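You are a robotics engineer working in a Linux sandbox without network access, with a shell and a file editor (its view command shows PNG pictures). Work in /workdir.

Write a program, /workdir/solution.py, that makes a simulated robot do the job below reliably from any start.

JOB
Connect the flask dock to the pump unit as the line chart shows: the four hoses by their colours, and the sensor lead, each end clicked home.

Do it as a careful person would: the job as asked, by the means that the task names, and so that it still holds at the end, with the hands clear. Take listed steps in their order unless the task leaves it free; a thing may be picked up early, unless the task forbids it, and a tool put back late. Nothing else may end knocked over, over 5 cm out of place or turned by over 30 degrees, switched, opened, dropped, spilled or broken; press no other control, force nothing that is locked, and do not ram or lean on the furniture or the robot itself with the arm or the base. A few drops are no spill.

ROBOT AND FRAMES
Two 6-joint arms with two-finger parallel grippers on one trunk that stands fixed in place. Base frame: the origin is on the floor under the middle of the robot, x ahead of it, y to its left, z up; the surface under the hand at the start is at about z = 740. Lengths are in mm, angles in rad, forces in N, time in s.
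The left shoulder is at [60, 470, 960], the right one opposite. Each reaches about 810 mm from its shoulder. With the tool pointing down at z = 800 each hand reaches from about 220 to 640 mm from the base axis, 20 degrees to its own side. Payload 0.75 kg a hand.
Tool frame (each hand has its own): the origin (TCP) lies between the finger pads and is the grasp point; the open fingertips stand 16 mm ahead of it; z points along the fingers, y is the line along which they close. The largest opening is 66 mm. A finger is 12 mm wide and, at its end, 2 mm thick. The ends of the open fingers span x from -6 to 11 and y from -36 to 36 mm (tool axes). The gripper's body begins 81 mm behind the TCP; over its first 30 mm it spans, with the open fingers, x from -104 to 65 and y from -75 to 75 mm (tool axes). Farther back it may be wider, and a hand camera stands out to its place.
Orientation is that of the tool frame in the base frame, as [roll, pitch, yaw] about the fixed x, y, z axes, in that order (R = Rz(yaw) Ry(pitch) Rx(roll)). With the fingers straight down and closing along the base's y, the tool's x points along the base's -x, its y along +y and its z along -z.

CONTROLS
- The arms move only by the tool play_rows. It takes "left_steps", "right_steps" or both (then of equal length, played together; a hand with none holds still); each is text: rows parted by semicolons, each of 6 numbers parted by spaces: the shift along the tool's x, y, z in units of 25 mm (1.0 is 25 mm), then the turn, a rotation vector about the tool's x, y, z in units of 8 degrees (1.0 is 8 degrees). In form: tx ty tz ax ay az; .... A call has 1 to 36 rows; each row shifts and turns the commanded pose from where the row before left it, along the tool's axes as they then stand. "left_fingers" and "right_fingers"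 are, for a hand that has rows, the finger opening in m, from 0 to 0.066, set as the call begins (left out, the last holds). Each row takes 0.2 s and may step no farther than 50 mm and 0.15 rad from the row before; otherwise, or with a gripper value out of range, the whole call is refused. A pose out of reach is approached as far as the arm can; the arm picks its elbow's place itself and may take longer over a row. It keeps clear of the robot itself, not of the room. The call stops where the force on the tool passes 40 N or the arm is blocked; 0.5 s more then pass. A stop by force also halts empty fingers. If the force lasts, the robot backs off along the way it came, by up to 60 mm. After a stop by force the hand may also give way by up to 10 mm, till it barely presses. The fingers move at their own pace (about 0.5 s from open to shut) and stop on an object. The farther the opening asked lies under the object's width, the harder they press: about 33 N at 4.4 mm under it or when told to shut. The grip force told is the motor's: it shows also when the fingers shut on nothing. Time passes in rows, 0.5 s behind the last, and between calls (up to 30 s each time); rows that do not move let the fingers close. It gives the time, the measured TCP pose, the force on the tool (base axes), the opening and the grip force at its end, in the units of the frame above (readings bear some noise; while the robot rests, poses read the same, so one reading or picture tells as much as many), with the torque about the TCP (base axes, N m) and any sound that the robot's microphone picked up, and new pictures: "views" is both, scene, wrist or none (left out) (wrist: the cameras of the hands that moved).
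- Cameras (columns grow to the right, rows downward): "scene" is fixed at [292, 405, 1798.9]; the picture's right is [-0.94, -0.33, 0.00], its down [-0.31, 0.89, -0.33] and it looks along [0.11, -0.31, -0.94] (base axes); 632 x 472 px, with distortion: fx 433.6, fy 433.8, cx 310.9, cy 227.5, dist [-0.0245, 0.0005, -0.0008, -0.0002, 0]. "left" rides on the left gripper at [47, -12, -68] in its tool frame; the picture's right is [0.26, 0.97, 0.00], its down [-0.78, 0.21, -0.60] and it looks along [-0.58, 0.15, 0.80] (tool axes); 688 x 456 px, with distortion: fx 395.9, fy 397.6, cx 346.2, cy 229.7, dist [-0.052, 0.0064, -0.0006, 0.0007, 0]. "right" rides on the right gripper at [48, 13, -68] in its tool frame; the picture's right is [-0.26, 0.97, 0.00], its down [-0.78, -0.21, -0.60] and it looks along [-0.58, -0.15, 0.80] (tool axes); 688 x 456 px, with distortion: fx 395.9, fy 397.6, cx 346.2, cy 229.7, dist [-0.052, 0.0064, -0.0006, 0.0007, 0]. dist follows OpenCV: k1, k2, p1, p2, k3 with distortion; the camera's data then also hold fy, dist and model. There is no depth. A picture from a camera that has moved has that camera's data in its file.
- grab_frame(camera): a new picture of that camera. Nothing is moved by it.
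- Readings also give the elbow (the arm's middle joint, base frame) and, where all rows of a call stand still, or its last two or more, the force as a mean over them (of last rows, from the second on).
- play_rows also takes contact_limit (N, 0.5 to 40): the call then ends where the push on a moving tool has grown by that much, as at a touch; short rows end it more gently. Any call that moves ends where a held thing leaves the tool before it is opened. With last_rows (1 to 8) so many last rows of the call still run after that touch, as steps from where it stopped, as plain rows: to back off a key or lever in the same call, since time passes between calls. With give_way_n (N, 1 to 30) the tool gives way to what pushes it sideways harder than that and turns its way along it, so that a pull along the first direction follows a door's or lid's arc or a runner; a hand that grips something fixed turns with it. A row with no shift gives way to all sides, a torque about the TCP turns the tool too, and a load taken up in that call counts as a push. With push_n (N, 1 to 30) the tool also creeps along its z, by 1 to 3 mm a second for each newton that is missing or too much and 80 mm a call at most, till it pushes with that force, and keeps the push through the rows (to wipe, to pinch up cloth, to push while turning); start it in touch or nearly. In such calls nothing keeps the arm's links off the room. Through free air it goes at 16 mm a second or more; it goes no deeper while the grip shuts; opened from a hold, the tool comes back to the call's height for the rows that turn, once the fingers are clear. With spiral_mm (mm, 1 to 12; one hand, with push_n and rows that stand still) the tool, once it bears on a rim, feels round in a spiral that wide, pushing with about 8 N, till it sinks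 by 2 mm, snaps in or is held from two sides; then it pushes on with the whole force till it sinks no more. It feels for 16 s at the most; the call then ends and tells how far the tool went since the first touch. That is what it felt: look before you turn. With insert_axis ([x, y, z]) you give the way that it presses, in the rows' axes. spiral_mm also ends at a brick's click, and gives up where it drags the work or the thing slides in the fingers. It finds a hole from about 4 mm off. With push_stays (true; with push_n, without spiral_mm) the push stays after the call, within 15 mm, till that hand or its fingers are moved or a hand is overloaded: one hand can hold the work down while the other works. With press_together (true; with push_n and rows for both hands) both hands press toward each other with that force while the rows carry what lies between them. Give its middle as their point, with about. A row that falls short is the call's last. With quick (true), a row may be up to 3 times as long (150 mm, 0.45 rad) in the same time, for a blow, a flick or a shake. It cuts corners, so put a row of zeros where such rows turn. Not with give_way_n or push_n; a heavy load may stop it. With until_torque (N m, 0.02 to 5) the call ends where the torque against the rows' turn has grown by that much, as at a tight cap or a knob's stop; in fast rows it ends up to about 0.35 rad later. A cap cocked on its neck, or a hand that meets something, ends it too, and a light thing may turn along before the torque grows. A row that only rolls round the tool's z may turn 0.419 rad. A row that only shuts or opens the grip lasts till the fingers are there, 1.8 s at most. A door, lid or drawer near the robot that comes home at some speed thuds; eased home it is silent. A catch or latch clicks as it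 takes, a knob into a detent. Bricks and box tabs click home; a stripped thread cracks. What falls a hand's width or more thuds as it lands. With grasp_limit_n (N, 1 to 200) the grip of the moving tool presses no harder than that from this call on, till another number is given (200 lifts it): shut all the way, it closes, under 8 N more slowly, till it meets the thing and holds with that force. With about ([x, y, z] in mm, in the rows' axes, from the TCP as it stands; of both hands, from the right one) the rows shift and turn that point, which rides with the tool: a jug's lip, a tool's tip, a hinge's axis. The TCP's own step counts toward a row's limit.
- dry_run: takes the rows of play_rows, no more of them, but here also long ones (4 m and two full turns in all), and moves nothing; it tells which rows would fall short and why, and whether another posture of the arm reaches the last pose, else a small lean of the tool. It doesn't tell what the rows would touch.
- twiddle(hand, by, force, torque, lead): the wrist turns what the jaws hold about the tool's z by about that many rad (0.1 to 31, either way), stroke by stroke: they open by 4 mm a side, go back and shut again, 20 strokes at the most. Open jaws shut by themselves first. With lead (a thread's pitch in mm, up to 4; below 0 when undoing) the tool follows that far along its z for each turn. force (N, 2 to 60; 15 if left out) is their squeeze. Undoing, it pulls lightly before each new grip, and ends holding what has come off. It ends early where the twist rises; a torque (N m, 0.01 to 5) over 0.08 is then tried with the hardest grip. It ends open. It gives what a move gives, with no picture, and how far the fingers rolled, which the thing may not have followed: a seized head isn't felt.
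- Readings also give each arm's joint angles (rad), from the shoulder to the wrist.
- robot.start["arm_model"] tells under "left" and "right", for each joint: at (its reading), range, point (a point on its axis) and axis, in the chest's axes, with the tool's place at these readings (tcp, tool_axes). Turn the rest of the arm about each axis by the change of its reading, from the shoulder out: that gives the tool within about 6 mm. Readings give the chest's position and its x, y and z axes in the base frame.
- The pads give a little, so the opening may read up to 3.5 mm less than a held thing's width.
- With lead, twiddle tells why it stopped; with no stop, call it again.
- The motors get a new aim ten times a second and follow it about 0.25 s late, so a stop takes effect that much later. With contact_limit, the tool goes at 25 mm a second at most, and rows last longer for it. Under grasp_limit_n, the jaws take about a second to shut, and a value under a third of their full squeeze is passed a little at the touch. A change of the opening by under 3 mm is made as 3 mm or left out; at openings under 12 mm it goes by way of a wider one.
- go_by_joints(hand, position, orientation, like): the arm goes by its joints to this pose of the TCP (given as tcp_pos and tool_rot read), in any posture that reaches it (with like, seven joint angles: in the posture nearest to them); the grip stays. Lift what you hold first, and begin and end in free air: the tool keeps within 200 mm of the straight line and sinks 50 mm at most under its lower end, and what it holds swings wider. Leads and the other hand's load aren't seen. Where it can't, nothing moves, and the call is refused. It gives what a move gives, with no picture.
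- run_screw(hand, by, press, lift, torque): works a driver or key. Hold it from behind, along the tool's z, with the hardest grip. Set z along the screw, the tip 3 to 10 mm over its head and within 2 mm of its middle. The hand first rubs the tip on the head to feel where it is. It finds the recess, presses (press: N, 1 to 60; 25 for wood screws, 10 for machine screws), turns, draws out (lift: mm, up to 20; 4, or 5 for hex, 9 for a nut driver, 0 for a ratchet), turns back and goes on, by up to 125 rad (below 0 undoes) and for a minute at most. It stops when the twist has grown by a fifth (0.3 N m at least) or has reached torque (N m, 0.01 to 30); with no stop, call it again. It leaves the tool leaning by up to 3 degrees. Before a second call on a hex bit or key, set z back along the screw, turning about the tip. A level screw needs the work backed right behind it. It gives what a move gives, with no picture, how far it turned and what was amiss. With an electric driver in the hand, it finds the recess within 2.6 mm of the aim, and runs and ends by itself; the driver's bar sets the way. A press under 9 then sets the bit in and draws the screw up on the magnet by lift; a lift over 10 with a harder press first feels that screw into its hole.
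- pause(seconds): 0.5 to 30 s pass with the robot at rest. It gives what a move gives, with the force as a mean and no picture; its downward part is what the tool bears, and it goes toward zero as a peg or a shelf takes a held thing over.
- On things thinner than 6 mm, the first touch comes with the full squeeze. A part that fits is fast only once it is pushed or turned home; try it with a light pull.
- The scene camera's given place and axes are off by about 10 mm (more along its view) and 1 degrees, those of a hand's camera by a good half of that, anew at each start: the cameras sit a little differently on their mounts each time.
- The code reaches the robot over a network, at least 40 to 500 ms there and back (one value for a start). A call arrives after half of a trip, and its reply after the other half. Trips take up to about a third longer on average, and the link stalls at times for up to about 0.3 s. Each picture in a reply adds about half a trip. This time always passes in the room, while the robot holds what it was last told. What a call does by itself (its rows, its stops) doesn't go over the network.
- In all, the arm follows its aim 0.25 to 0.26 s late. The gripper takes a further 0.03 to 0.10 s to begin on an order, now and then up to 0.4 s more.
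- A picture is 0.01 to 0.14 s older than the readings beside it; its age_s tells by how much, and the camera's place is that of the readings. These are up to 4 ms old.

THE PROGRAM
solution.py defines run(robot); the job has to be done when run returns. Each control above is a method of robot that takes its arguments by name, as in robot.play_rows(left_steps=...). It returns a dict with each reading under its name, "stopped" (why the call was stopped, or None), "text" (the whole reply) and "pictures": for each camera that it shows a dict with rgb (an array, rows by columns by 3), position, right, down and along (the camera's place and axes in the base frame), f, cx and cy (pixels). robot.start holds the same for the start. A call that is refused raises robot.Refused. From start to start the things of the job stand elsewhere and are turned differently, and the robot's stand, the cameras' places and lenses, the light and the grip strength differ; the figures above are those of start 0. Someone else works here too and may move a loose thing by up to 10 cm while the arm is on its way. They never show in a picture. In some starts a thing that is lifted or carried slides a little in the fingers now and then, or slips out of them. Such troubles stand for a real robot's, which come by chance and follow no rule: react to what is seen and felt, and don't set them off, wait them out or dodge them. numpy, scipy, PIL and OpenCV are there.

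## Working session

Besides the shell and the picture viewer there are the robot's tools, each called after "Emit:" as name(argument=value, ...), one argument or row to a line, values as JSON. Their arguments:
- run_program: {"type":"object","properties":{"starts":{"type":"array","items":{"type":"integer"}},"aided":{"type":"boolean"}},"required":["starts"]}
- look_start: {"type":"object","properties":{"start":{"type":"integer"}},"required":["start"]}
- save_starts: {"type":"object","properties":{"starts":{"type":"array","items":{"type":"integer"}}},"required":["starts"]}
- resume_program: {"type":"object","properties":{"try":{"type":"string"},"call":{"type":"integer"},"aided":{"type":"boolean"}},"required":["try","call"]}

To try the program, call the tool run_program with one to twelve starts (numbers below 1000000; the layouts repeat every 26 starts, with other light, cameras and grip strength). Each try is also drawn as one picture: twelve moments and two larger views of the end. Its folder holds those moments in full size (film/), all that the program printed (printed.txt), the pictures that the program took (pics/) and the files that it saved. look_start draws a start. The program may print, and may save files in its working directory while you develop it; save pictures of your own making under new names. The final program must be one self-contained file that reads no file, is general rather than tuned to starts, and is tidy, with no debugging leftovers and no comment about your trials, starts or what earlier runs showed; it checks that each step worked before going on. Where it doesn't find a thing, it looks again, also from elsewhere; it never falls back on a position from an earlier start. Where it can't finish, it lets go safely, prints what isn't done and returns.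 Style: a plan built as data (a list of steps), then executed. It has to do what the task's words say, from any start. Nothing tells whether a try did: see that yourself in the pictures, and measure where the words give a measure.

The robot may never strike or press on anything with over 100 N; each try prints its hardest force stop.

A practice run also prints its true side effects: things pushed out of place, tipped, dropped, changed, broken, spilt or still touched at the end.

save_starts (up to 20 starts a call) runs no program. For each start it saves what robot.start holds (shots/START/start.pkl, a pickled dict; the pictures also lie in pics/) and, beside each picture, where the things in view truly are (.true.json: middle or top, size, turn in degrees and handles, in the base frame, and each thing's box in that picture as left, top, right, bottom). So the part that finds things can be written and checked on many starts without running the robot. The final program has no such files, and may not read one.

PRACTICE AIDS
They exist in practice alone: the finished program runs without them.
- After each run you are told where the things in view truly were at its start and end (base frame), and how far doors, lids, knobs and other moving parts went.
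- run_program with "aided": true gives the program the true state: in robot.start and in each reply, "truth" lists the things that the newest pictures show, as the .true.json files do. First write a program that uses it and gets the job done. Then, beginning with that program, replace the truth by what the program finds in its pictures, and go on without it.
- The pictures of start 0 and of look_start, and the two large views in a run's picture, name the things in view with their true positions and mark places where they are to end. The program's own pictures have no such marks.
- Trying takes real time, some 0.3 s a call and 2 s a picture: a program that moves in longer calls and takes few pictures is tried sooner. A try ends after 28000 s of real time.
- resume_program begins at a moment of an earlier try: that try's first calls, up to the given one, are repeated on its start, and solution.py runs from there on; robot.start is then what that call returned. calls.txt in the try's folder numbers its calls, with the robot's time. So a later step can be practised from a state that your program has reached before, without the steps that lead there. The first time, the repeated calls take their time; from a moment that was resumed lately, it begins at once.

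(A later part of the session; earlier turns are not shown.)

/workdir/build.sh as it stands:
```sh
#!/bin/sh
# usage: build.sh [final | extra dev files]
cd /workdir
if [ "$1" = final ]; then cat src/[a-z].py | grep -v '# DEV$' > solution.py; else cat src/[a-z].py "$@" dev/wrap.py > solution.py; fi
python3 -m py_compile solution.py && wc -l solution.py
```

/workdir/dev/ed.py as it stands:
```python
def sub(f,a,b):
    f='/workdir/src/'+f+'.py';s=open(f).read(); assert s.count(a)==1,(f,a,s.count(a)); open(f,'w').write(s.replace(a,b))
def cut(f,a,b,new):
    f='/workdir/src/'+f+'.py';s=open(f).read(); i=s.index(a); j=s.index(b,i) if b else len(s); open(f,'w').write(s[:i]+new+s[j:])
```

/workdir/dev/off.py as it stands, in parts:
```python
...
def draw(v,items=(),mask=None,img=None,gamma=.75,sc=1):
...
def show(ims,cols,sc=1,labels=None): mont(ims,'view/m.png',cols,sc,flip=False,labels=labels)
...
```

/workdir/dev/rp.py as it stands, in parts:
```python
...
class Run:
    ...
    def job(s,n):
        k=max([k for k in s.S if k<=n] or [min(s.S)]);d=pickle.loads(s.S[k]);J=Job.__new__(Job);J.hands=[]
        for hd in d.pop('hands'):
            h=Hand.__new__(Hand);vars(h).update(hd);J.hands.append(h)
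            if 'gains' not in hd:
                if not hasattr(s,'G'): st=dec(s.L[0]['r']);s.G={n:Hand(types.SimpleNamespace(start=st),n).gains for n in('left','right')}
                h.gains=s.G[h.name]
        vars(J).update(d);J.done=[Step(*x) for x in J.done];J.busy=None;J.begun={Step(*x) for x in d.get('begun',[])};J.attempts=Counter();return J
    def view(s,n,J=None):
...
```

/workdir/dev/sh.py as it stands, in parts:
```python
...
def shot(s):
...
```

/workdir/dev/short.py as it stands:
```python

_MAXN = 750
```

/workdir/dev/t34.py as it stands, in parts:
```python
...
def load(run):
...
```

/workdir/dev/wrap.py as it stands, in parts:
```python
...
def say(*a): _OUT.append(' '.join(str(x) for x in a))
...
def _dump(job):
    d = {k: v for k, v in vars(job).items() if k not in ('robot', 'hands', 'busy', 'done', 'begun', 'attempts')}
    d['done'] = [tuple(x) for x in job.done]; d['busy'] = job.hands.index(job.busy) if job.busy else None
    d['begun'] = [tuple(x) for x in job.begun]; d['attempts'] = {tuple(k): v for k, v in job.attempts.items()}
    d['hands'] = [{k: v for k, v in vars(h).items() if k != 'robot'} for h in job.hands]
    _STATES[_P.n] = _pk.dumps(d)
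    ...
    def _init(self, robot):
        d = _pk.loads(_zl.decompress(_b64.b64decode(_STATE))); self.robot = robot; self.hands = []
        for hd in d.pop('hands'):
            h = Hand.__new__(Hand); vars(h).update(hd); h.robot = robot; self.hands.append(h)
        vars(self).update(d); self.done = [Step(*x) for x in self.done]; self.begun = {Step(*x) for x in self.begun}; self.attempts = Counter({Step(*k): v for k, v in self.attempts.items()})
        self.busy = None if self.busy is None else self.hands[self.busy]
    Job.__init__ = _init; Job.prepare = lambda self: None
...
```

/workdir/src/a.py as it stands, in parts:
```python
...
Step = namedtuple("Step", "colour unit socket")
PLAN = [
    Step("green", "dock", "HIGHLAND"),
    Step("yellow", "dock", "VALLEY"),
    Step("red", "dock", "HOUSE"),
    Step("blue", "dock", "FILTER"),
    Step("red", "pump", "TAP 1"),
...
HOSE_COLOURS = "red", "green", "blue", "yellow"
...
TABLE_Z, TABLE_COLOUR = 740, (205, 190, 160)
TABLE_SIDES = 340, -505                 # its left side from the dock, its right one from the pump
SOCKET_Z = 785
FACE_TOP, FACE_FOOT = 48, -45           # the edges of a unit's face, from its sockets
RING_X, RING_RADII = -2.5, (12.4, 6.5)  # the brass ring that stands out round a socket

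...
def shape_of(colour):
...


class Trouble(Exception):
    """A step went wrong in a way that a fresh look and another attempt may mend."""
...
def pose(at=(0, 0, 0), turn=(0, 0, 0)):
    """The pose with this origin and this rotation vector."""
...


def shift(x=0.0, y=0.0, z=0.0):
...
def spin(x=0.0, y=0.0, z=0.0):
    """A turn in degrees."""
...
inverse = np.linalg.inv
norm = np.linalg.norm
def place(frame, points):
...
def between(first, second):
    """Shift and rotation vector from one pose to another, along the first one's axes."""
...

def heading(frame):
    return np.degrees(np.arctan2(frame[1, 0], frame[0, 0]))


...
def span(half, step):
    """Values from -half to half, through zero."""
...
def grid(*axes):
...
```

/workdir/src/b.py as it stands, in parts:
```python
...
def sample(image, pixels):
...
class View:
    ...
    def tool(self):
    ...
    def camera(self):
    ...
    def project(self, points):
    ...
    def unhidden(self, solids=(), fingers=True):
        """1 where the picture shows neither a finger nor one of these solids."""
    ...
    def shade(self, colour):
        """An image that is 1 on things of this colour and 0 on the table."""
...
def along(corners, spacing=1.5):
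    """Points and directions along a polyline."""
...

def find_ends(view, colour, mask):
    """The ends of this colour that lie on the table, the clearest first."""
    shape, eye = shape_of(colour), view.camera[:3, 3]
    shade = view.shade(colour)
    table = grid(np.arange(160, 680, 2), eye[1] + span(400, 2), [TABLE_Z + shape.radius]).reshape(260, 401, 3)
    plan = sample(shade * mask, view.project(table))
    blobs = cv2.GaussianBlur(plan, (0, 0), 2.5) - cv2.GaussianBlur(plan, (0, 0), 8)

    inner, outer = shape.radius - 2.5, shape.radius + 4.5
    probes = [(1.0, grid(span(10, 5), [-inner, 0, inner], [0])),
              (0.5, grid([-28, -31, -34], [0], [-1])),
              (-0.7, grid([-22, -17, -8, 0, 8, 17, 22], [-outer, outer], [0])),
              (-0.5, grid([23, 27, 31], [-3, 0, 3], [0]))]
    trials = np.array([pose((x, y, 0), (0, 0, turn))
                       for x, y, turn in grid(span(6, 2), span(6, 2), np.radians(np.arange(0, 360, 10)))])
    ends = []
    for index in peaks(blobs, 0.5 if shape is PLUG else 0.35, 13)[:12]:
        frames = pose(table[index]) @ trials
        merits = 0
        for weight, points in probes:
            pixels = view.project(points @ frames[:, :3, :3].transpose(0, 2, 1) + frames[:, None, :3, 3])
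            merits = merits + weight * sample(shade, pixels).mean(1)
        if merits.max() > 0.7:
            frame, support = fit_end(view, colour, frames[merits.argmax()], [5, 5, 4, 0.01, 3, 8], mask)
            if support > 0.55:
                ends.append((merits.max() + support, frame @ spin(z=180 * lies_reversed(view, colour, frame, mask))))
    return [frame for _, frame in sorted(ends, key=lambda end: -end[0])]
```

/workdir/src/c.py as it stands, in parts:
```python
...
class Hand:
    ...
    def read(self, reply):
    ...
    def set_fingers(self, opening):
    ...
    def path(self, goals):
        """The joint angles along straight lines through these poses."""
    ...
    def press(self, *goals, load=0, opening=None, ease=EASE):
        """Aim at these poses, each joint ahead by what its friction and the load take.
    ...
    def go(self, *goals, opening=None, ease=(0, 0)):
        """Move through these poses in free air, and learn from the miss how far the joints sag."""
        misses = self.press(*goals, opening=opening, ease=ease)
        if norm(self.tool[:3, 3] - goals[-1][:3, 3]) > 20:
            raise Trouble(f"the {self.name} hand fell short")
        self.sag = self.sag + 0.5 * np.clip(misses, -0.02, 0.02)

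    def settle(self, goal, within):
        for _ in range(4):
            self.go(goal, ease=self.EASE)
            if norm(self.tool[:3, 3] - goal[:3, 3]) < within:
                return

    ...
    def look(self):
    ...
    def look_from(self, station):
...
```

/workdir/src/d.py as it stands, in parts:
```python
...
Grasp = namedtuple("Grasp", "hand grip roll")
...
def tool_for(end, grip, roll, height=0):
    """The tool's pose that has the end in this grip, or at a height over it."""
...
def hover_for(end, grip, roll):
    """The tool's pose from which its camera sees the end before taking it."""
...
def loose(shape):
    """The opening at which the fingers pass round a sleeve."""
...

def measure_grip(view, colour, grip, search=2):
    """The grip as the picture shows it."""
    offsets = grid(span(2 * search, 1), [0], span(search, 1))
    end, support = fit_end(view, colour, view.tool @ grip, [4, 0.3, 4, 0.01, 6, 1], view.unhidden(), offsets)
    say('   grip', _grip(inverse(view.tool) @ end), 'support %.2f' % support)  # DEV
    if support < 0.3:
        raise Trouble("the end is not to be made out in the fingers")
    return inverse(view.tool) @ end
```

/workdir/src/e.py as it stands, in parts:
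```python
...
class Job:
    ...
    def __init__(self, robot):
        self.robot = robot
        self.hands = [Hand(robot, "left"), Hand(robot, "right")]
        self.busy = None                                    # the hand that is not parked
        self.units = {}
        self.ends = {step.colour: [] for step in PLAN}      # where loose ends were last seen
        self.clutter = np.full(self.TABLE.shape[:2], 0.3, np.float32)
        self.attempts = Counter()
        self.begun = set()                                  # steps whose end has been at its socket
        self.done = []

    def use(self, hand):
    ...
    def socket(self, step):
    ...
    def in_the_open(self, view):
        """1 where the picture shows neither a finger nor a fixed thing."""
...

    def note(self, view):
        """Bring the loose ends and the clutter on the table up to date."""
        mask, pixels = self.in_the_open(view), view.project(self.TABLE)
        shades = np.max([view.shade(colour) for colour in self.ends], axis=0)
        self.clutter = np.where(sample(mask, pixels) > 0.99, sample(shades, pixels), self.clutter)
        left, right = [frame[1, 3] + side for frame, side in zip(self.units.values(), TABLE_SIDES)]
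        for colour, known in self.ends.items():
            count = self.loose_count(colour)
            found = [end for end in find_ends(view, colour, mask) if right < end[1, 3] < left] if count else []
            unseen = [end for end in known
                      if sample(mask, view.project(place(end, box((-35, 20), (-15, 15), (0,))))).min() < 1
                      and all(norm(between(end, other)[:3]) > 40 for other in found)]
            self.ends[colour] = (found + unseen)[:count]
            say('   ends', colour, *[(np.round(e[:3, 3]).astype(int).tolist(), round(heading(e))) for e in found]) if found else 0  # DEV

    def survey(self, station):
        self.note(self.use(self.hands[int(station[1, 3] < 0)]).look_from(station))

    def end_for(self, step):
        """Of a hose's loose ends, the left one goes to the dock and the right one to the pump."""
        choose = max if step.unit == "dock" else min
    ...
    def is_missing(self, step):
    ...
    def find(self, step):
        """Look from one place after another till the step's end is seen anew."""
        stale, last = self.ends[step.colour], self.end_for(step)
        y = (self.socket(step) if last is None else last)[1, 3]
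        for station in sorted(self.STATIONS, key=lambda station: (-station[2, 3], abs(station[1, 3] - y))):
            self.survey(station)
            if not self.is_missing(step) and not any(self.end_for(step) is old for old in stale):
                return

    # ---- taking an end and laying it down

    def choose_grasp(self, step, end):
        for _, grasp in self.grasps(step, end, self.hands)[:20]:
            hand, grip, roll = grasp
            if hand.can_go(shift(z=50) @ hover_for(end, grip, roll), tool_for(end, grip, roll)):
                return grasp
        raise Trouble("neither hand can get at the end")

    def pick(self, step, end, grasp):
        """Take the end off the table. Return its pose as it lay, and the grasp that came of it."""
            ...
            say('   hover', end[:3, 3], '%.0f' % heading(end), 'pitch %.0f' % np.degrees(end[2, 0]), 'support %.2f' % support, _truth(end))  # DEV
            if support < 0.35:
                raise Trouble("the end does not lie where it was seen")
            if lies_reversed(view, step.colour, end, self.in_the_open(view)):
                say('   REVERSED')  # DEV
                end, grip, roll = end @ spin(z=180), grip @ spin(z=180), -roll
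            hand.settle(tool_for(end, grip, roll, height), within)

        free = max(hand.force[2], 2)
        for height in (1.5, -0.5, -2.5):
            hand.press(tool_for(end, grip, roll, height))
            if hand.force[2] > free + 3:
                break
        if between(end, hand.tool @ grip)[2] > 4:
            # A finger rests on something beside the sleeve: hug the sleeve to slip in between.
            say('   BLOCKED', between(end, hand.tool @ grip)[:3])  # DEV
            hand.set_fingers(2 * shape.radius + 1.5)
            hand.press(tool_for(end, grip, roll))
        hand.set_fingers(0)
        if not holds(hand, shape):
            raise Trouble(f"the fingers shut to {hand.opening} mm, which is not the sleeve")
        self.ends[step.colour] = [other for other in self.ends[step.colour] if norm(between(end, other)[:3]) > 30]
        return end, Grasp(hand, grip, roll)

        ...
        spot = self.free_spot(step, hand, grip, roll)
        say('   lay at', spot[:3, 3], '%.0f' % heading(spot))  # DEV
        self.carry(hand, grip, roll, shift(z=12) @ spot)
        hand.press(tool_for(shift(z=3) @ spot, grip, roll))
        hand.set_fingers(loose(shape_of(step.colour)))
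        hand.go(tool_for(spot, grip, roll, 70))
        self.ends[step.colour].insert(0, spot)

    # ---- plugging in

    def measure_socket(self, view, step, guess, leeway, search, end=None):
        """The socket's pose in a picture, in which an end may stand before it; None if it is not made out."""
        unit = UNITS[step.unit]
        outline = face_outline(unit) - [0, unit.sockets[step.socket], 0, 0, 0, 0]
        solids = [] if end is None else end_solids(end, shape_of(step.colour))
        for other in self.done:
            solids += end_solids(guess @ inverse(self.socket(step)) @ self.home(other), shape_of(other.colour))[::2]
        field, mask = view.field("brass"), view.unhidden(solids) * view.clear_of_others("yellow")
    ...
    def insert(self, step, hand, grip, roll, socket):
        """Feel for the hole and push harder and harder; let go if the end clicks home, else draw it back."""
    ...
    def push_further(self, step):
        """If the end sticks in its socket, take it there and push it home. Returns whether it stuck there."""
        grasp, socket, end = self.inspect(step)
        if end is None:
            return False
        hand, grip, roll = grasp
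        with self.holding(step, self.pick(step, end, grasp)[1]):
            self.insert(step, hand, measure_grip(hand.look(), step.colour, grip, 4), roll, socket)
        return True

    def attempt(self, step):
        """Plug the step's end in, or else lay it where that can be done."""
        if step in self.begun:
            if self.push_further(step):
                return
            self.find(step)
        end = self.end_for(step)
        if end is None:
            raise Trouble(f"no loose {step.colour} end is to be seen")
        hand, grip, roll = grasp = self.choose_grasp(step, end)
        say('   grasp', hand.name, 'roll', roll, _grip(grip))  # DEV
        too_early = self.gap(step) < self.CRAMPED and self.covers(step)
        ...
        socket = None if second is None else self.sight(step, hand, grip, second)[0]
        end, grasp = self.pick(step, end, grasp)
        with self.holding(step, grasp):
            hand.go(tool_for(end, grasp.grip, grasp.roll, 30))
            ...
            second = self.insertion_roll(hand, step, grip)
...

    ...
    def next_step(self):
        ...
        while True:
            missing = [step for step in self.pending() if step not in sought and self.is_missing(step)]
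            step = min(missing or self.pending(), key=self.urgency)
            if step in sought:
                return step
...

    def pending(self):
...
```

View /workdir/view/m.png

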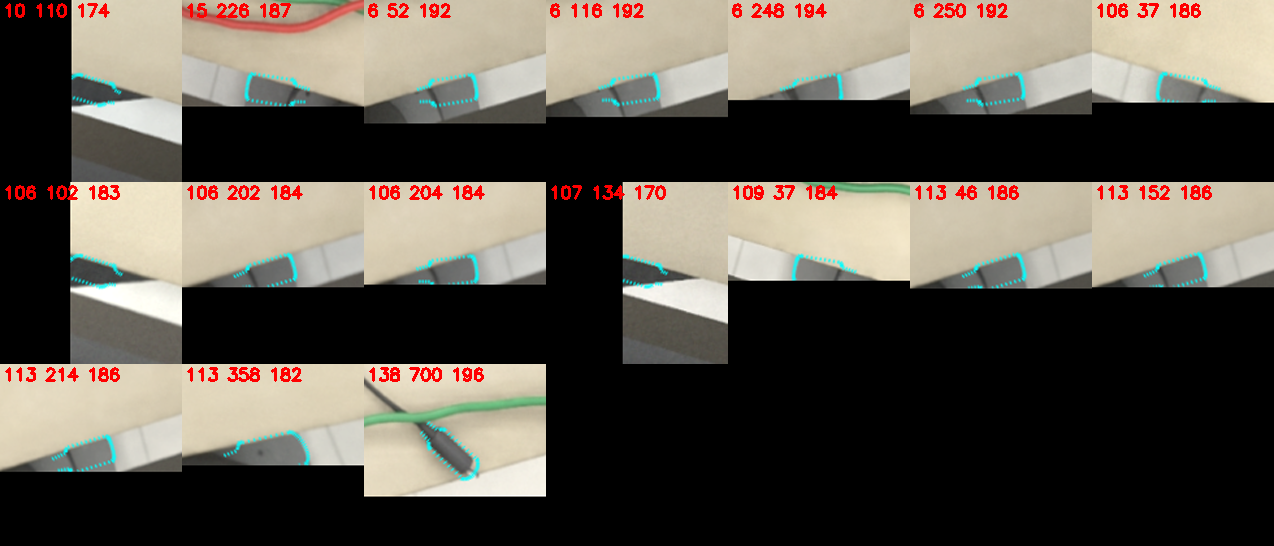

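```bash
cd /workdir && cat dev/sh.py && cat > dev/t37.py <<'EOF'
from sh import *
for s in range(26):
    r=shot(s);V=r if isinstance(r,(list,tuple)) else r
    out=[]
    for v in (V[0].values() if isinstance(V[0],dict) else V):
        if not hasattr(v,'rgb'): continue
        xs=np.arange(150,300,1.);g=grid(xs,v.camera[1,3]+span(60,4),[740]).reshape(len(xs),-1,3);px=v.project(g)
        w=np.median(sample(v.rgb[...,0]-v.rgb[...,2],px),1);m=sample(v.unhidden(),px).mean(1)
        k=np.flatnonzero(w>25);out.append((int(xs[k[0]]),round(float(m[max(k[0]-8,0)]),1)))
    print(s,out,end='; ')
EOF
python3 dev/t37.py
```

```text
from off import *
import json
def shot(s):
    st=pickle.load(open(f'shots/{s}/start.pkl','rb'));rob=types.SimpleNamespace(start=st);out=[]
    for n in('left','right'):
        h=Hand(rob,n);v=View(h,st['pictures'][n]);T=json.load(open(f'shots/{s}/pics/000_{n}.true.json'));v.truth=T['things'] if isinstance(T,dict) else T;v.raw=st['pictures'][n]['rgb'];v.s=s;v.n=n;out.append(v)
    return out
ALL=list(range(26))+list(range(100,160))Traceback (most recent call last):
  File "/workdir/dev/t37.py", line 9, in <module>
    k=np.flatnonzero(w>25);out.append((int(xs[k[0]]),round(float(m[max(k[0]-8,0)]),1)))
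                                              ~^^^
IndexError: index 0 is out of bounds for axis 0 with size 0
```

```bash
cd /workdir && cat > dev/t37.py <<'EOF'
from sh import *
ims=[];lab=[]
for s in (0,25,1,6,9,5):
    v=shot(s)[0];im=draw(v,[(np.eye(4),along([[x,-100,740],[x,300,740]],6)) for x in (200,250)]);ims.append(im);lab.append(str(s))
show(ims,3,.6,lab)
EOF
python3 dev/t37.py
```

```text
(no output)
```

View /workdir/view/m.png

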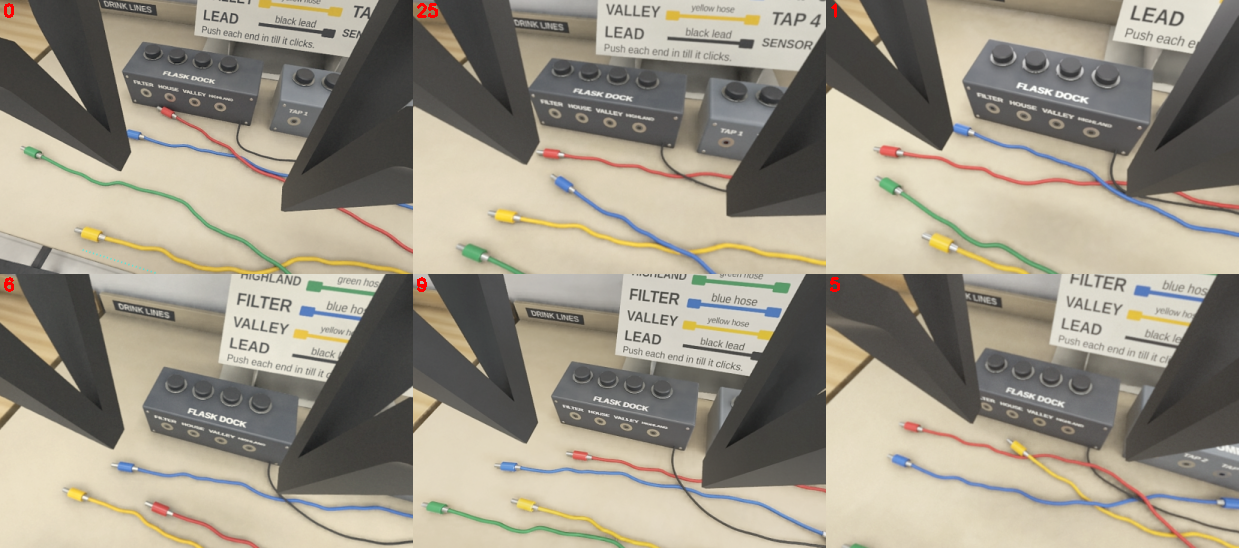

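```bash
cd /workdir && cp -r src src_old3 && python3 - <<'EOF'
import sys; sys.path.insert(0,'dev')
from ed import *
sub('a','''TABLE_SIDES = 340, -505                 # its left side from the dock, its right one from the pump
''','''TABLE_SIDES = 340, -505                 # its left side from the dock, its right one from the pump
TABLE_FRONT = -312                      # its near edge from the units' faces
OUTLET = -212                           # where the lead leaves the dock
''')
sub('b','''def find_ends(view, colour, mask):''','''def mean_at(view, image, frames, probes):
    """For each frame, the image's mean at these points of it."""
    return sample(image, view.project(probes @ frames[:, :3, :3].transpose(0, 2, 1) + frames[:, None, :3, 3])).mean(1)


def find_stretches(view, colour, mask):
    """Frames along the hose of this colour, where it lies straight and has room for a finger on either side."""
    own = view.shade(colour) * mask
    taken = np.max([view.shade(each) for each in (*HOSE_COLOURS, "black")] + [1 - mask], axis=0)
    table = grid(np.arange(160, 680, 2), view.camera[1, 3] + span(400, 2), [TABLE_Z + 3])
    trials = np.array([spin(z=turn) for turn in range(0, 180, 10)])
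    stretches = []
    for point in table[sample(own, view.project(table)) > 0.9][::2]:
        frames = pose(point) @ trials
        merits = (mean_at(view, own, frames, grid(span(15, 3), [0], [0]))
                  - 2 * mean_at(view, taken, frames, grid(span(12, 4), [-16, -12, -8, 8, 12, 16], [0])))
        if merits.max() > 0.8:
            stretches.append(frames[merits.argmax()] @ shift(z=shape_of(colour).radius - 3))
    return stretches


def find_ends(view, colour, mask):''')
sub('b','''        merits = 0
        for weight, points in probes:
            pixels = view.project(points @ frames[:, :3, :3].transpose(0, 2, 1) + frames[:, None, :3, 3])
            merits = merits + weight * sample(shade, pixels).mean(1)
''','''        merits = sum(weight * mean_at(view, shade, frames, points) for weight, points in probes)
''')
sub('d','''def measure_grip(''','''def reach_down(end, grasp):
    """Lower the open fingers round an end till their tips rest on something."""
    hand, grip, roll = grasp
    free = max(hand.force[2], 2)
    for height in (1.5, -0.5, -2.5):
        hand.press(tool_for(end, grip, roll, height))
        if hand.force[2] > free + 3:
            return


def measure_grip(''')
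sub('e','''        free = max(hand.force[2], 2)
        for height in (1.5, -0.5, -2.5):
            hand.press(tool_for(end, grip, roll, height))
            if hand.force[2] > free + 3:
                break
        if between''','''        reach_down(end, Grasp(hand, grip, roll))
        if between''')
sub('e','''        left, right = [frame[1, 3] + side for frame, side in zip(self.units.values(), TABLE_SIDES)]
''','')
sub('e','''            found = [end for end in find_ends(view, colour, mask) if right < end[1, 3] < left] if count else []
''','''            found = list(filter(self.on_table, find_ends(view, colour, mask))) if count else []
''')
sub('e','''    def note(self, view):''','''    def on_table(self, frame):
        dock, pump = [place(inverse(unit), frame[:3, 3]) for unit in self.units.values()]
        return dock[1] < TABLE_SIDES[0] and pump[1] > TABLE_SIDES[1] and dock[0] + pump[0] > 2 * TABLE_FRONT

    def note(self, view):''')
sub('e','''    def survey(self, station):
        self.note(self.use(self.hands[int(station[1, 3] < 0)]).look_from(station))
''','''    def survey(self, station):
        view = self.use(self.hands[int(station[1, 3] < 0)]).look_from(station)
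        self.note(view)
        return view
''')
sub('e','''            if not self.is_missing(step) and not any(self.end_for(step) is old for old in stale):
                return
''','''            if not self.is_missing(step) and not any(self.end_for(step) is old for old in stale):
                return
        self.lost.add(step.colour)
''')
sub('e','''        self.begun = set() ''','''        self.fumbles = Counter()                            # failures in a row to take a step's end
        self.lost = set()                                   # colours of which an end was sought in vain
        self.begun = set() ''')
sub('e','''                return grasp
        raise Trouble("neither hand can get at the end")
''','''                return grasp
        return None
''')
sub('e','''    # ---- plugging in
''','''    def stretches(self, step, view):
        return list(filter(self.on_table, find_stretches(view, step.colour, self.in_the_open(view))))

    def tug(self, step):
        """Draw out an end that is hidden or hemmed in: pinch its hose and take that toward the hose's other end."""
        others = [self.socket(other) for other in PLAN if other.colour == step.colour and other != step]
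        anchor = others[0] if others else self.units["dock"] @ shift(y=OUTLET)
        stretches = sum((self.stretches(step, self.survey(station)) for station in self.STATIONS[:7]), [])
        while True:
            if not stretches:
                raise Trouble("neither the end nor its hose can be taken")
            stretch = max(stretches, key=lambda each: apart(anchor, each))
            grasp = self.choose_grasp(step, stretch)
            if grasp is not None:
                break
            stretches = [each for each in stretches if apart(stretch, each) > 20]

        hand, grip, roll = grasp
        opening = loose(shape_of(step.colour))
        hover = hover_for(stretch, grip, roll)
        self.use(hand).go(shift(z=50) @ hover, hover, opening=opening)
        seen = min(self.stretches(step, hand.look()), key=lambda each: apart(stretch, each), default=stretch)
        say('   tug', hand.name, stretch[:3, 3], '%.0f' % heading(stretch), 'roll', roll, 'seen', between(stretch, seen)[:3])  # DEV
        stretch = stretch @ shift(y=np.clip(between(stretch, seen)[1], -15, 15))
        hand.settle(tool_for(stretch, grip, roll, 20), 3)
        reach_down(stretch, grasp)
        hand.set_fingers(0)

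        # The goal is no farther from the anchor than the pinch is, so the hose never comes taut.
        way = (place(anchor, [-min(160, apart(anchor, stretch) - 30), 0, 0]) - stretch[:3, 3]) * [1, 1, 0]
        way *= min(1, 130 / norm(way))
        hand.go(*[pose(part * way + [0, 0, height]) @ hand.tool for part, height in ((0.1, 30), (0.9, 50), (1, 10))])
        hand.set_fingers(opening)
        hand.go(shift(z=80) @ hand.tool)
        self.fumbles[step] = 0

    # ---- plugging in
''')
sub('e','''        if end is None:
            raise Trouble(f"no loose {step.colour} end is to be seen")
        hand, grip, roll = grasp = self.choose_grasp(step, end)
''','''        grasp = None if end is None or self.fumbles[step] > 1 else self.choose_grasp(step, end)
        if grasp is None:
            self.tug(step)
            return
        hand, grip, roll = grasp
''')
sub('e','''        end, grasp = self.pick(step, end, grasp)
        with self.holding''','''        self.fumbles[step] += 1
        end, grasp = self.pick(step, end, grasp)
        self.fumbles[step] = 0
        with self.holding''')
sub('e','''            missing = [step for step in self.pending() if step not in sought and self.is_missing(step)]
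''','''            missing = [step for step in self.pending()
                       if self.is_missing(step) and step not in sought and step.colour not in self.lost]
''')
sub('a','''def heading(frame):''','''def apart(first, second):
    return norm(first[:3, 3] - second[:3, 3])


def heading(frame):''')
sub('e','all(norm(between(end, other)[:3]) > 40 for other in found)','all(apart(end, other) > 40 for other in found)')
sub('e','if norm(between(end, other)[:3]) > 30]','if apart(end, other) > 30]')
sub('c','if norm(self.tool[:3, 3] - goals[-1][:3, 3]) > 20:','if apart(self.tool, goals[-1]) > 20:')
sub('c','if norm(self.tool[:3, 3] - goal[:3, 3]) < within:','if apart(self.tool, goal) < within:')
EOF
python3 - <<'EOF'
import re
s=open('/workdir/dev/wrap.py').read()
s=s.replace("'begun', 'attempts')}","'begun', 'attempts', 'fumbles')}").replace("        self.busy = None if self.busy is None","        self.fumbles = Counter(); self.lost = d.get('lost', set())\n        self.busy = None if self.busy is None")
open('/workdir/dev/wrap.py','w').write(s)
s=open('/workdir/dev/rp.py').read()
s=s.replace("J.attempts=Counter();return J","J.attempts=Counter();J.fumbles=Counter();J.lost=set();return J")
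open('/workdir/dev/rp.py','w').write(s)
EOF
cat mkresume.py; cat > dev/t38.py <<'EOF'
from rp import *
import time
R=Run('030_start113');ims=[]
for n in (386,389,384,358):
    J=R.job(n);v=R.view(n,J);items=[]
    for c in ('black','blue'):
        t=time.time();st=J.stretches(Step(c,'',''),v);print(n,c,len(st),'%.2f'%(time.time()-t))
        items+=[(s@shift(z=3-shape_of(c).radius),along([[-1,0,0],[1,0,0]],2)) for s in st]
    ims.append(draw(v,items))
show(ims,2,.9)
EOF
python3 dev/t38.py
```

```text
import sys,pickle,base64,zlib
S=pickle.load(open(f'/workdir/runs/{sys.argv[1]}/states.pkl','rb'));n=int(sys.argv[2])
open('/workdir/dev/resume.py','w').write(f"\n_N0 = {n}\n_STATE = {base64.b64encode(zlib.compress(S[n]))!r}\n")
386 black 53 0.26
386 blue 39 0.08
389 black 8 0.31
389 blue 41 0.07
384 black 22 0.25
384 blue 59 0.07
358 black 37 0.18
358 blue 70 0.08
```

View /workdir/view/m.png

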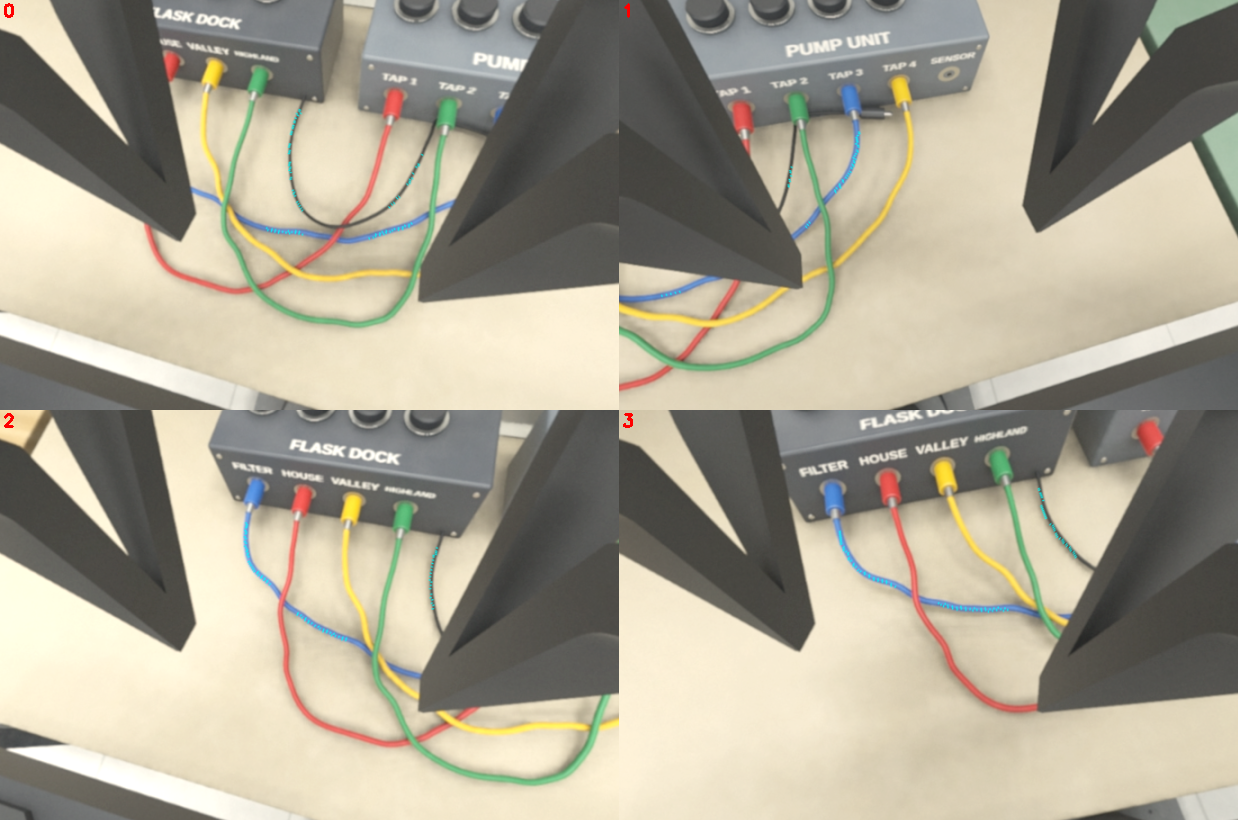

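```bash
cd /workdir && cat > mkresume.py <<'EOF'
import sys,pickle,base64,zlib
S=pickle.load(open(f'/workdir/runs/{sys.argv[1]}/states.pkl','rb'));n=int(sys.argv[2])
d=pickle.loads(S[n])
for code in sys.argv[3:]: exec(code)
open('/workdir/dev/resume.py','w').write(f"\n_N0 = {n}\n_STATE = {base64.b64encode(zlib.compress(pickle.dumps(d)))!r}\n")
EOF
python3 mkresume.py 030_start113 358 "d['ends']['black']=[]" && echo "_MAXN = 330" >> dev/resume.py && ./build.sh dev/short.py dev/resume.py; sed -n 355,361p runs/030_start113/calls.txt | cut -c1-120; grep -nE "^35[5-9] " runs/030_start113/out.txt | cut -c1-100
```

```text
1405 solution.py
355 633.9 s grab_frame
356 636.4 s play_rows
357 638.4 s play_rows
358 638.5 s grab_frame
359 639.4 s dry_run
360 639.6 s dry_run
361 639.7 s dry_run
580:355 PIC r look_from/look
581:356 park/press r t636 [ 296.4 -395.6 1051.8] F [-1  0 -3] op 65.5  
582:357 look_from/press l t638 [279.7 296.1 979.1] F [0 0 1] op 65.5  
583:358 PIC l look_from/look
587:359 dry l left hand would fall short: row 17, 18, 19 (row 17: the arm would meet the robot's bod
```

Emit:
resume_program(
  try="030_start113",
  call=358,
  aided=true,
)

```text
start 113: the program ran to its end; ended at 1248 s after 330 calls; force stops 0; side effects: none; picture: runs/031_start113/film.png
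truly, at the start (base frame, mm): red hose middle [471.0, 36.0, 743.0]; hose coupling middle [443.0, 331.0, 748.0], turned 4.0 degrees; hose coupling middle [492.0, -260.0, 748.0], turned 0.0 degrees; green hose middle [302.0, 247.0, 743.0]; hose coupling middle [281.0, 544.0, 748.0], turned -174.0 degrees; hose coupling middle [324.0, -49.0, 748.0], turned -8.0 degrees; blue hose middle [422.0, 166.0, 743.0]; hose coupling middle [384.0, 460.0, 748.0], turned -170.0 degrees; hose coupling middle [407.0, -128.0, 751.0], turned 8.0 degrees; yellow hose middle [332.0, 93.0, 743.0]; hose coupling middle [328.0, 390.0, 748.0], turned -176.0 degrees; hose coupling middle [336.0, -204.0, 748.0], turned -1.0 degrees; sensor lead middle [412.0, -4.0, 744.0]; sensor plug middle [414.0, -232.0, 747.0], turned -174.0 degrees
truly, at the end (base frame, mm): red hose middle [354.0, 184.0, 759.0]; hose coupling middle [499.0, 305.0, 785.0], turned -88.0 degrees; green hose middle [352.0, 88.0, 761.0]; hose coupling middle [499.0, 195.0, 785.0], turned -89.0 degrees; hose coupling middle [499.0, -10.0, 785.0], turned -88.0 degrees; blue hose middle [400.0, 145.0, 756.0]; hose coupling middle [499.0, 360.0, 785.0], turned -86.0 degrees; yellow hose middle [372.0, 67.0, 763.0]; hose coupling middle [499.0, 250.0, 785.0], turned -85.0 degrees; sensor lead middle [412.0, 76.0, 753.0]
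black to SENSOR: a pose is beyond the right arm's reach
black to SENSOR: a pose is beyond the right arm's reach
black to SENSOR: the fingers shut to 4.8 mm, which is not the sleeve
black to SENSOR: the right hand stopped in row 7 (right hand): the held thing left the tool; the commanded pose is now the measured one
black to SENSOR: the fingers shut to 0.0 mm, which is not the sleeve
black to SENSOR: the fingers shut to 0.0 mm, which is not the sleeve
black to SENSOR: a pose is beyond the right arm's reach
CUT OFF
```

```bash
cd /workdir && ls runs/031_start113 && grep -vE "PIC|dry . every|look_from/press|park/press" runs/031_start113/out.txt | sed -E 's/ +/ /g' | cut -c1-150 | head -150
```

```text
calls.txt
film
film.png
log.pkl
out.txt
pics
printed.txt
solution.py
states.pkl
STEP black pump SENSOR
 checkpoint 390
407 tug/press r t729 [414.6 -9.2 831.8] F [2 0 2] op 21.8 
 tug right [390. 35.7 747. ] 140 roll -14 seen [ 2.3 -18.3 0. ]
409 settle/press r t732 [404.7 34. 787.8] F [-5 -6 1] op 21.8 
410 reach_down/press r t734 [408.1 38.5 772.6] F [-6 -7 4] op 22.1 
411 reach_down/press r t736 [408.9 37.8 770.1] F [-6 -7 4] op 22.1 
412 reach_down/press r t738 [409.9 39.3 768.5] F [-6 -7 5] op 21.8 
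413 tug/set_fingers r t739 [409.9 39.7 765.8] F [-1 -1 2] op 0.2 
TROUBLE a pose is beyond the right arm's reach
414 withdraw/set_fingers r t741 [412.5 42.1 768.7] F [2 4 4] op 24.2 
415 withdraw/press r t742 [415.7 30.1 789.3] F [ 6 8 -4] op 25.2 
416 withdraw/press r t744 [399.7 20.2 849.4] F [ 7 7 -2] op 25.2 
417 withdraw/reset_aim r t744 [398.4 18.7 843.7] F [-2 -3 0] op 25.2 
STEP black pump SENSOR
 checkpoint 448
465 tug/press r t839 [404.3 -10.4 831.7] F [1 1 2] op 22.3 
 tug right [386. 36. 747.] 130 roll -14 seen [ 5.4 -15. 0. ]
467 settle/press r t842 [402. 32.3 786.9] F [-5 -6 2] op 22.3 
468 reach_down/press r t844 [405.3 35.6 768.2] F [-5 -6 3] op 22.3 
469 reach_down/press r t846 [405.3 36.3 767.5] F [-3 -6 4] op 22.3 
470 reach_down/press r t848 [405.8 36.8 767.6] F [ -8 -11 8] op 23.0 
471 tug/set_fingers r t849 [407.2 37.2 765. ] F [-1 -1 2] op 0.5 
TROUBLE a pose is beyond the right arm's reach
472 withdraw/set_fingers r t851 [410.4 38.9 767.9] F [3 2 4] op 23.8 
473 withdraw/press r t852 [411.8 27. 789.1] F [ 5 6 -4] op 24.7 
474 withdraw/press r t854 [396.6 16.8 848.6] F [ 7 6 -2] op 24.7 
475 withdraw/reset_aim r t854 [395.3 15.9 844.9] F [0 1 2] op 24.7 
STEP black pump SENSOR
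 checkpoint 506
524 tug/press l t946 [374. 30.9 826.9] F [1 0 2] op 22.3 
 tug left [408. 11.3 747. ] 150 roll 0 seen [-1.6 -5.3 0. ]
526 settle/press l t949 [408.1 17.7 779.8] F [-4 4 2] op 22.3 
527 reach_down/press l t951 [409.8 17.1 761.1] F [-3 4 1] op 22.3 
528 reach_down/press l t953 [409.6 18.7 759.1] F [-2 3 3] op 22.3 
529 reach_down/press l t955 [409.6 18.6 758.9] F [-3 6 14] op 22.1 
530 tug/set_fingers l t956 [406.6 16. 758.9] F [-2 -1 5] op 0.0 
531 tug/press l t959 [367.9 139.4 769.8] F [-1 -1 1] op 0.0 
532 tug/set_fingers l t960 [368.5 140. 769.1] F [ 0 -2 3] op 22.1 
533 tug/press l t962 [369.8 140.1 849.1] F [ 1 0 -3] op 22.1 
 ends black ([434, -13, 748], -121)
STEP black pump SENSOR
 checkpoint 538
 grasp right roll 0 at [ 1.8 0. 13.9] lean -156.0 yaw -0.0 corner -6.6 -3.0
540 pick/press r t975 [418.1 -53.6 828.9] F [1 0 2] op 22.6 
 hover [434.7 -10.4 752.7] -118 pitch -1 support 0.65 TRUE [434, -15, 751] tilt 70
542 settle/press r t978 [438.7 -21.5 789.8] F [-6 -6 2] op 22.6 
 hover [433.1 -11.3 754. ] -119 pitch -2 support 0.63 TRUE [434, -15, 751] tilt 70
544 settle/press r t980 [440.3 -22.7 782.3] F [0 0 4] op 22.3 
545 settle/press r t982 [439. -25. 779.2] F [-2 -2 4] op 22.1 
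546 settle/press r t984 [439.3 -23.2 779.2] F [-4 -5 3] op 22.3 
547 settle/press r t986 [439.2 -22.9 779.9] F [ 4 2 -1] op 22.3 
548 reach_down/press r t988 [440.5 -24.2 773.5] F [ 0 -4 8] op 22.1 
 BLOCKED [-0.8 2.2 6.1]
549 pick/set_fingers r t990 [439.8 -22.8 772.4] F [ 1 -1 6] op 15.8 
550 pick/press r t992 [440.2 -21.7 772. ] F [-3 -5 5] op 15.8 
551 pick/set_fingers r t993 [439.4 -19.9 774.1] F [-5 -3 10] op 4.8 
TROUBLE the fingers shut to 4.8 mm, which is not the sleeve
552 withdraw/set_fingers r t994 [441.3 -22. 772.4] F [ 0 -3 5] op 24.2 
553 withdraw/press r t996 [434.1 -32.6 791.4] F [ 4 5 -3] op 24.7 
554 withdraw/press r t997 [417.5 -41.5 850.2] F [ 4 4 -3] op 24.7 
555 withdraw/reset_aim r t998 [416.8 -42.9 845.7] F [-1 -1 1] op 24.7 
 ends black ([438, -40, 747], -110)
STEP black pump SENSOR
 checkpoint 557
 grasp right roll 7 at [ 2.3 0. 14.8] lean -156.0 yaw -0.0 corner -6.6 -1.9
559 pick/press r t1008 [421.7 -80.8 828.8] F [0 1 2] op 22.3 
 hover [440.5 -36.6 745.9] -109 pitch 1 support 0.70 TRUE [440, -41, 747] tilt 90
561 settle/press r t1010 [442. -47.8 784. ] F [-4 -5 3] op 22.3 
 hover [440.6 -36.4 745.9] -108 pitch -3 support 0.69 TRUE [440, -41, 747] tilt 90
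563 settle/press r t1013 [445.6 -46.2 776.5] F [0 0 7] op 21.6 
564 settle/press r t1015 [445.8 -47.3 775.3] F [0 2 8] op 21.6 
565 settle/press r t1017 [445.7 -48.2 774.8] F [2 2 9] op 21.6 
566 settle/press r t1019 [445.3 -48.6 774.5] F [ 2 0 10] op 21.8 
567 reach_down/press r t1021 [448.5 -45.9 770.5] F [-3 -4 15] op 21.6 
 BLOCKED [-5.2 2.1 10.4]
568 pick/set_fingers r t1023 [449.7 -46.3 769.5] F [-2 -2 11] op 15.1 
569 pick/press r t1025 [449.3 -46.4 769. ] F [ 3 1 12] op 15.6 
570 pick/set_fingers r t1026 [448.8 -46.6 768.7] F [ 3 0 13] op 11.5 
571 press r t1028 [438.3 -52. 782.8] F [ 7 5 -3] op 11.3 
 grip at [10.5 -0.1 15.8] lean -156.1 yaw -0.2 corner -13.8 2.3 support 0.31
 insertion roll None
 lay at [ 395.4 -144.8 747. ] -75
574 carry/press r t1031 [417. -99.8 822.8] F [-1 -2 0] op 0.0 thud stopped in row 7 (right hand): the held thing left the tool; the commanded pose is 
TROUBLE the right hand stopped in row 7 (right hand): the held thing left the tool; the commanded pose is now the measured one
575 withdraw/set_fingers r t1032 [416.7 -98.7 823.3] F [-1 0 0] op 25.0 
576 withdraw/press r t1033 [ 412.4 -108.9 843.5] F [ 4 4 -3] op 25.0 
577 withdraw/press r t1035 [ 394.6 -118.3 901.9] F [ 5 3 -1] op 25.0 
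578 withdraw/reset_aim r t1036 [ 393.8 -118.8 899.7] F [ 0 -1 0] op 25.0 
 ends black ([434, -61, 748], -106)
STEP black pump SENSOR
 checkpoint 582
 grasp left roll 21 at [ 3.1 0. 16.6] lean 24.0 yaw 0.0 corner 6.6 0.0
585 pick/press l t1054 [415.7 -14.4 815.7] F [ 1 -1 2] op 22.3 
 hover [435.5 -66. 748.1] -106 pitch 0 support 0.82 TRUE [435, -63, 747] tilt 90
587 settle/press l t1056 [423.9 -57.1 778.2] F [-6 9 3] op 22.1 
 hover [436.5 -66.7 747.8] -106 pitch -1 support 0.83 TRUE [436, -63, 747] tilt 90
589 settle/press l t1058 [429.1 -61.3 771.7] F [-6 9 4] op 21.8 
590 settle/press l t1060 [429.5 -61.1 771. ] F [-2 1 5] op 21.8 
591 settle/press l t1063 [430. -59. 770.3] F [ 1 -4 -1] op 21.8 
592 reach_down/press l t1065 [433. -64.1 769.5] F [-9 11 8] op 21.6 
 BLOCKED [ 3.8 -0.3 8.3]
593 pick/set_fingers l t1066 [436.7 -62.8 767.7] F [-7 7 6] op 13.9 
594 pick/press l t1068 [436.6 -62.6 766.8] F [-2 1 9] op 13.9 
595 pick/set_fingers l t1069 [439.2 -59.8 766.2] F [-1 2 7] op 0.0 
TROUBLE the fingers shut to 0.0 mm, which is not the sleeve
596 withdraw/set_fingers l t1076 [439.9 -60. 767.7] F [0 0 6] op 18.5 
597 withdraw/press l t1078 [434.9 -47. 785.7] F [ 5 -6 -4] op 25.0 
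598 withdraw/press l t1079 [420.7 -36.5 844.8] F [ 5 -6 -3] op 25.0 
599 withdraw/reset_aim l t1080 [419.7 -35.1 840.4] F [-1 1 2] op 25.0 
 ends black ([457, -69, 746], -89)
STEP black pump SENSOR
 checkpoint 602
 grasp left roll 35 at [ 3.8 0. 18.3] lean 24.0 yaw 0.0 corner 6.6 1.9
605 pick/press l t1099 [411. -27.5 813.6] F [ 1 -1 3] op 22.3 
 hover [462.8 -72.1 748.6] -89 pitch -0 support 0.81 TRUE [459, -71, 747] tilt 90
607 settle/press l t1102 [441.9 -66.7 781. ] F [-7 12 6] op 22.1 
 hover [462.6 -72.8 748.6] -88 pitch -1 support 0.82 TRUE [459, -71, 747] tilt 90
609 settle/press l t1104 [446.8 -70.8 777.5] F [-12 16 12] op 22.1 
610 settle/press l t1106 [447.6 -70.7 776.3] F [-7 6 15] op 22.3 
611 settle/press l t1108 [447.9 -70.4 776.4] F [-10 10 14] op 22.3 
612 settle/press l t1110 [448.4 -70.2 776.2] F [-14 14 16] op 22.1 
613 reach_down/press l t1112 [451.1 -72.9 771.2] F [-16 15 20] op 22.3 
 BLOCKED [ 6. -3.3 11.4]
614 pick/set_fingers l t1114 [452.9 -71.1 767.2] F [-9 10 16] op 15.4 
615 pick/press l t1116 [453.9 -71.8 767.2] F [-10 12 14] op 15.4 
616 pick/set_fingers l t1117 [458.3 -70.6 769. ] F [-5 6 14] op 0.0 
TROUBLE the fingers shut to 0.0 mm, which is not the sleeve
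617 withdraw/set_fingers l t1119 [450.6 -74.7 767.8] F [-5 1 0] op 24.0 
618 withdraw/press l t1120 [436.5 -57.6 770.8] F [ 4 -6 -5] op 25.0 
619 withdraw/press l t1122 [420.2 -41. 818.7] F [ 3 -4 -4] op 25.0 
620 withdraw/reset_aim l t1123 [419.2 -40.2 815.5] F [0 1 2] op 25.0 
 ends black ([475, -72, 747], -83)
STEP black pump SENSOR
 checkpoint 649
667 tug/press r t1213 [420.3 -51.7 817.8] F [1 1 2] op 22.1 
 tug right [470. -43.1 747. ] 100 roll -35 seen [ 1.3 -4.3 0. ]
669 settle/press r t1216 [456.4 -56.3 772.8] F [-5 -6 2] op 22.1 
670 reach_down/press r t1218 [467.3 -54.7 757.2] F [-4 -6 2] op 22.1 
671 reach_down/press r t1220 [468.7 -54.4 757.1] F [-5 -7 3] op 22.1 
672 reach_down/press r t1222 [470.3 -52.7 757.2] F [-5 -4 4] op 22.1 
673 tug/set_fingers r t1223 [471.1 -52.5 756.2] F [-2 -2 3] op 2.2 
TROUBLE a pose is beyond the right arm's reach
674 withdraw/set_fingers r t1225 [473.4 -52.1 757.7] F [-3 -1 10] op 24.7 
675 withdraw/press r t1226 [458. -49.8 777. ] F [ 5 7 -4] op 25.2 
676 withdraw/press r t1228 [442.7 -60.1 837.4] F [ 2 5 -2] op 25.2 
677 withdraw/reset_aim r t1228 [440.8 -60.9 832.8] F [-2 -3 1] op 25.2 
CUT OFF
```

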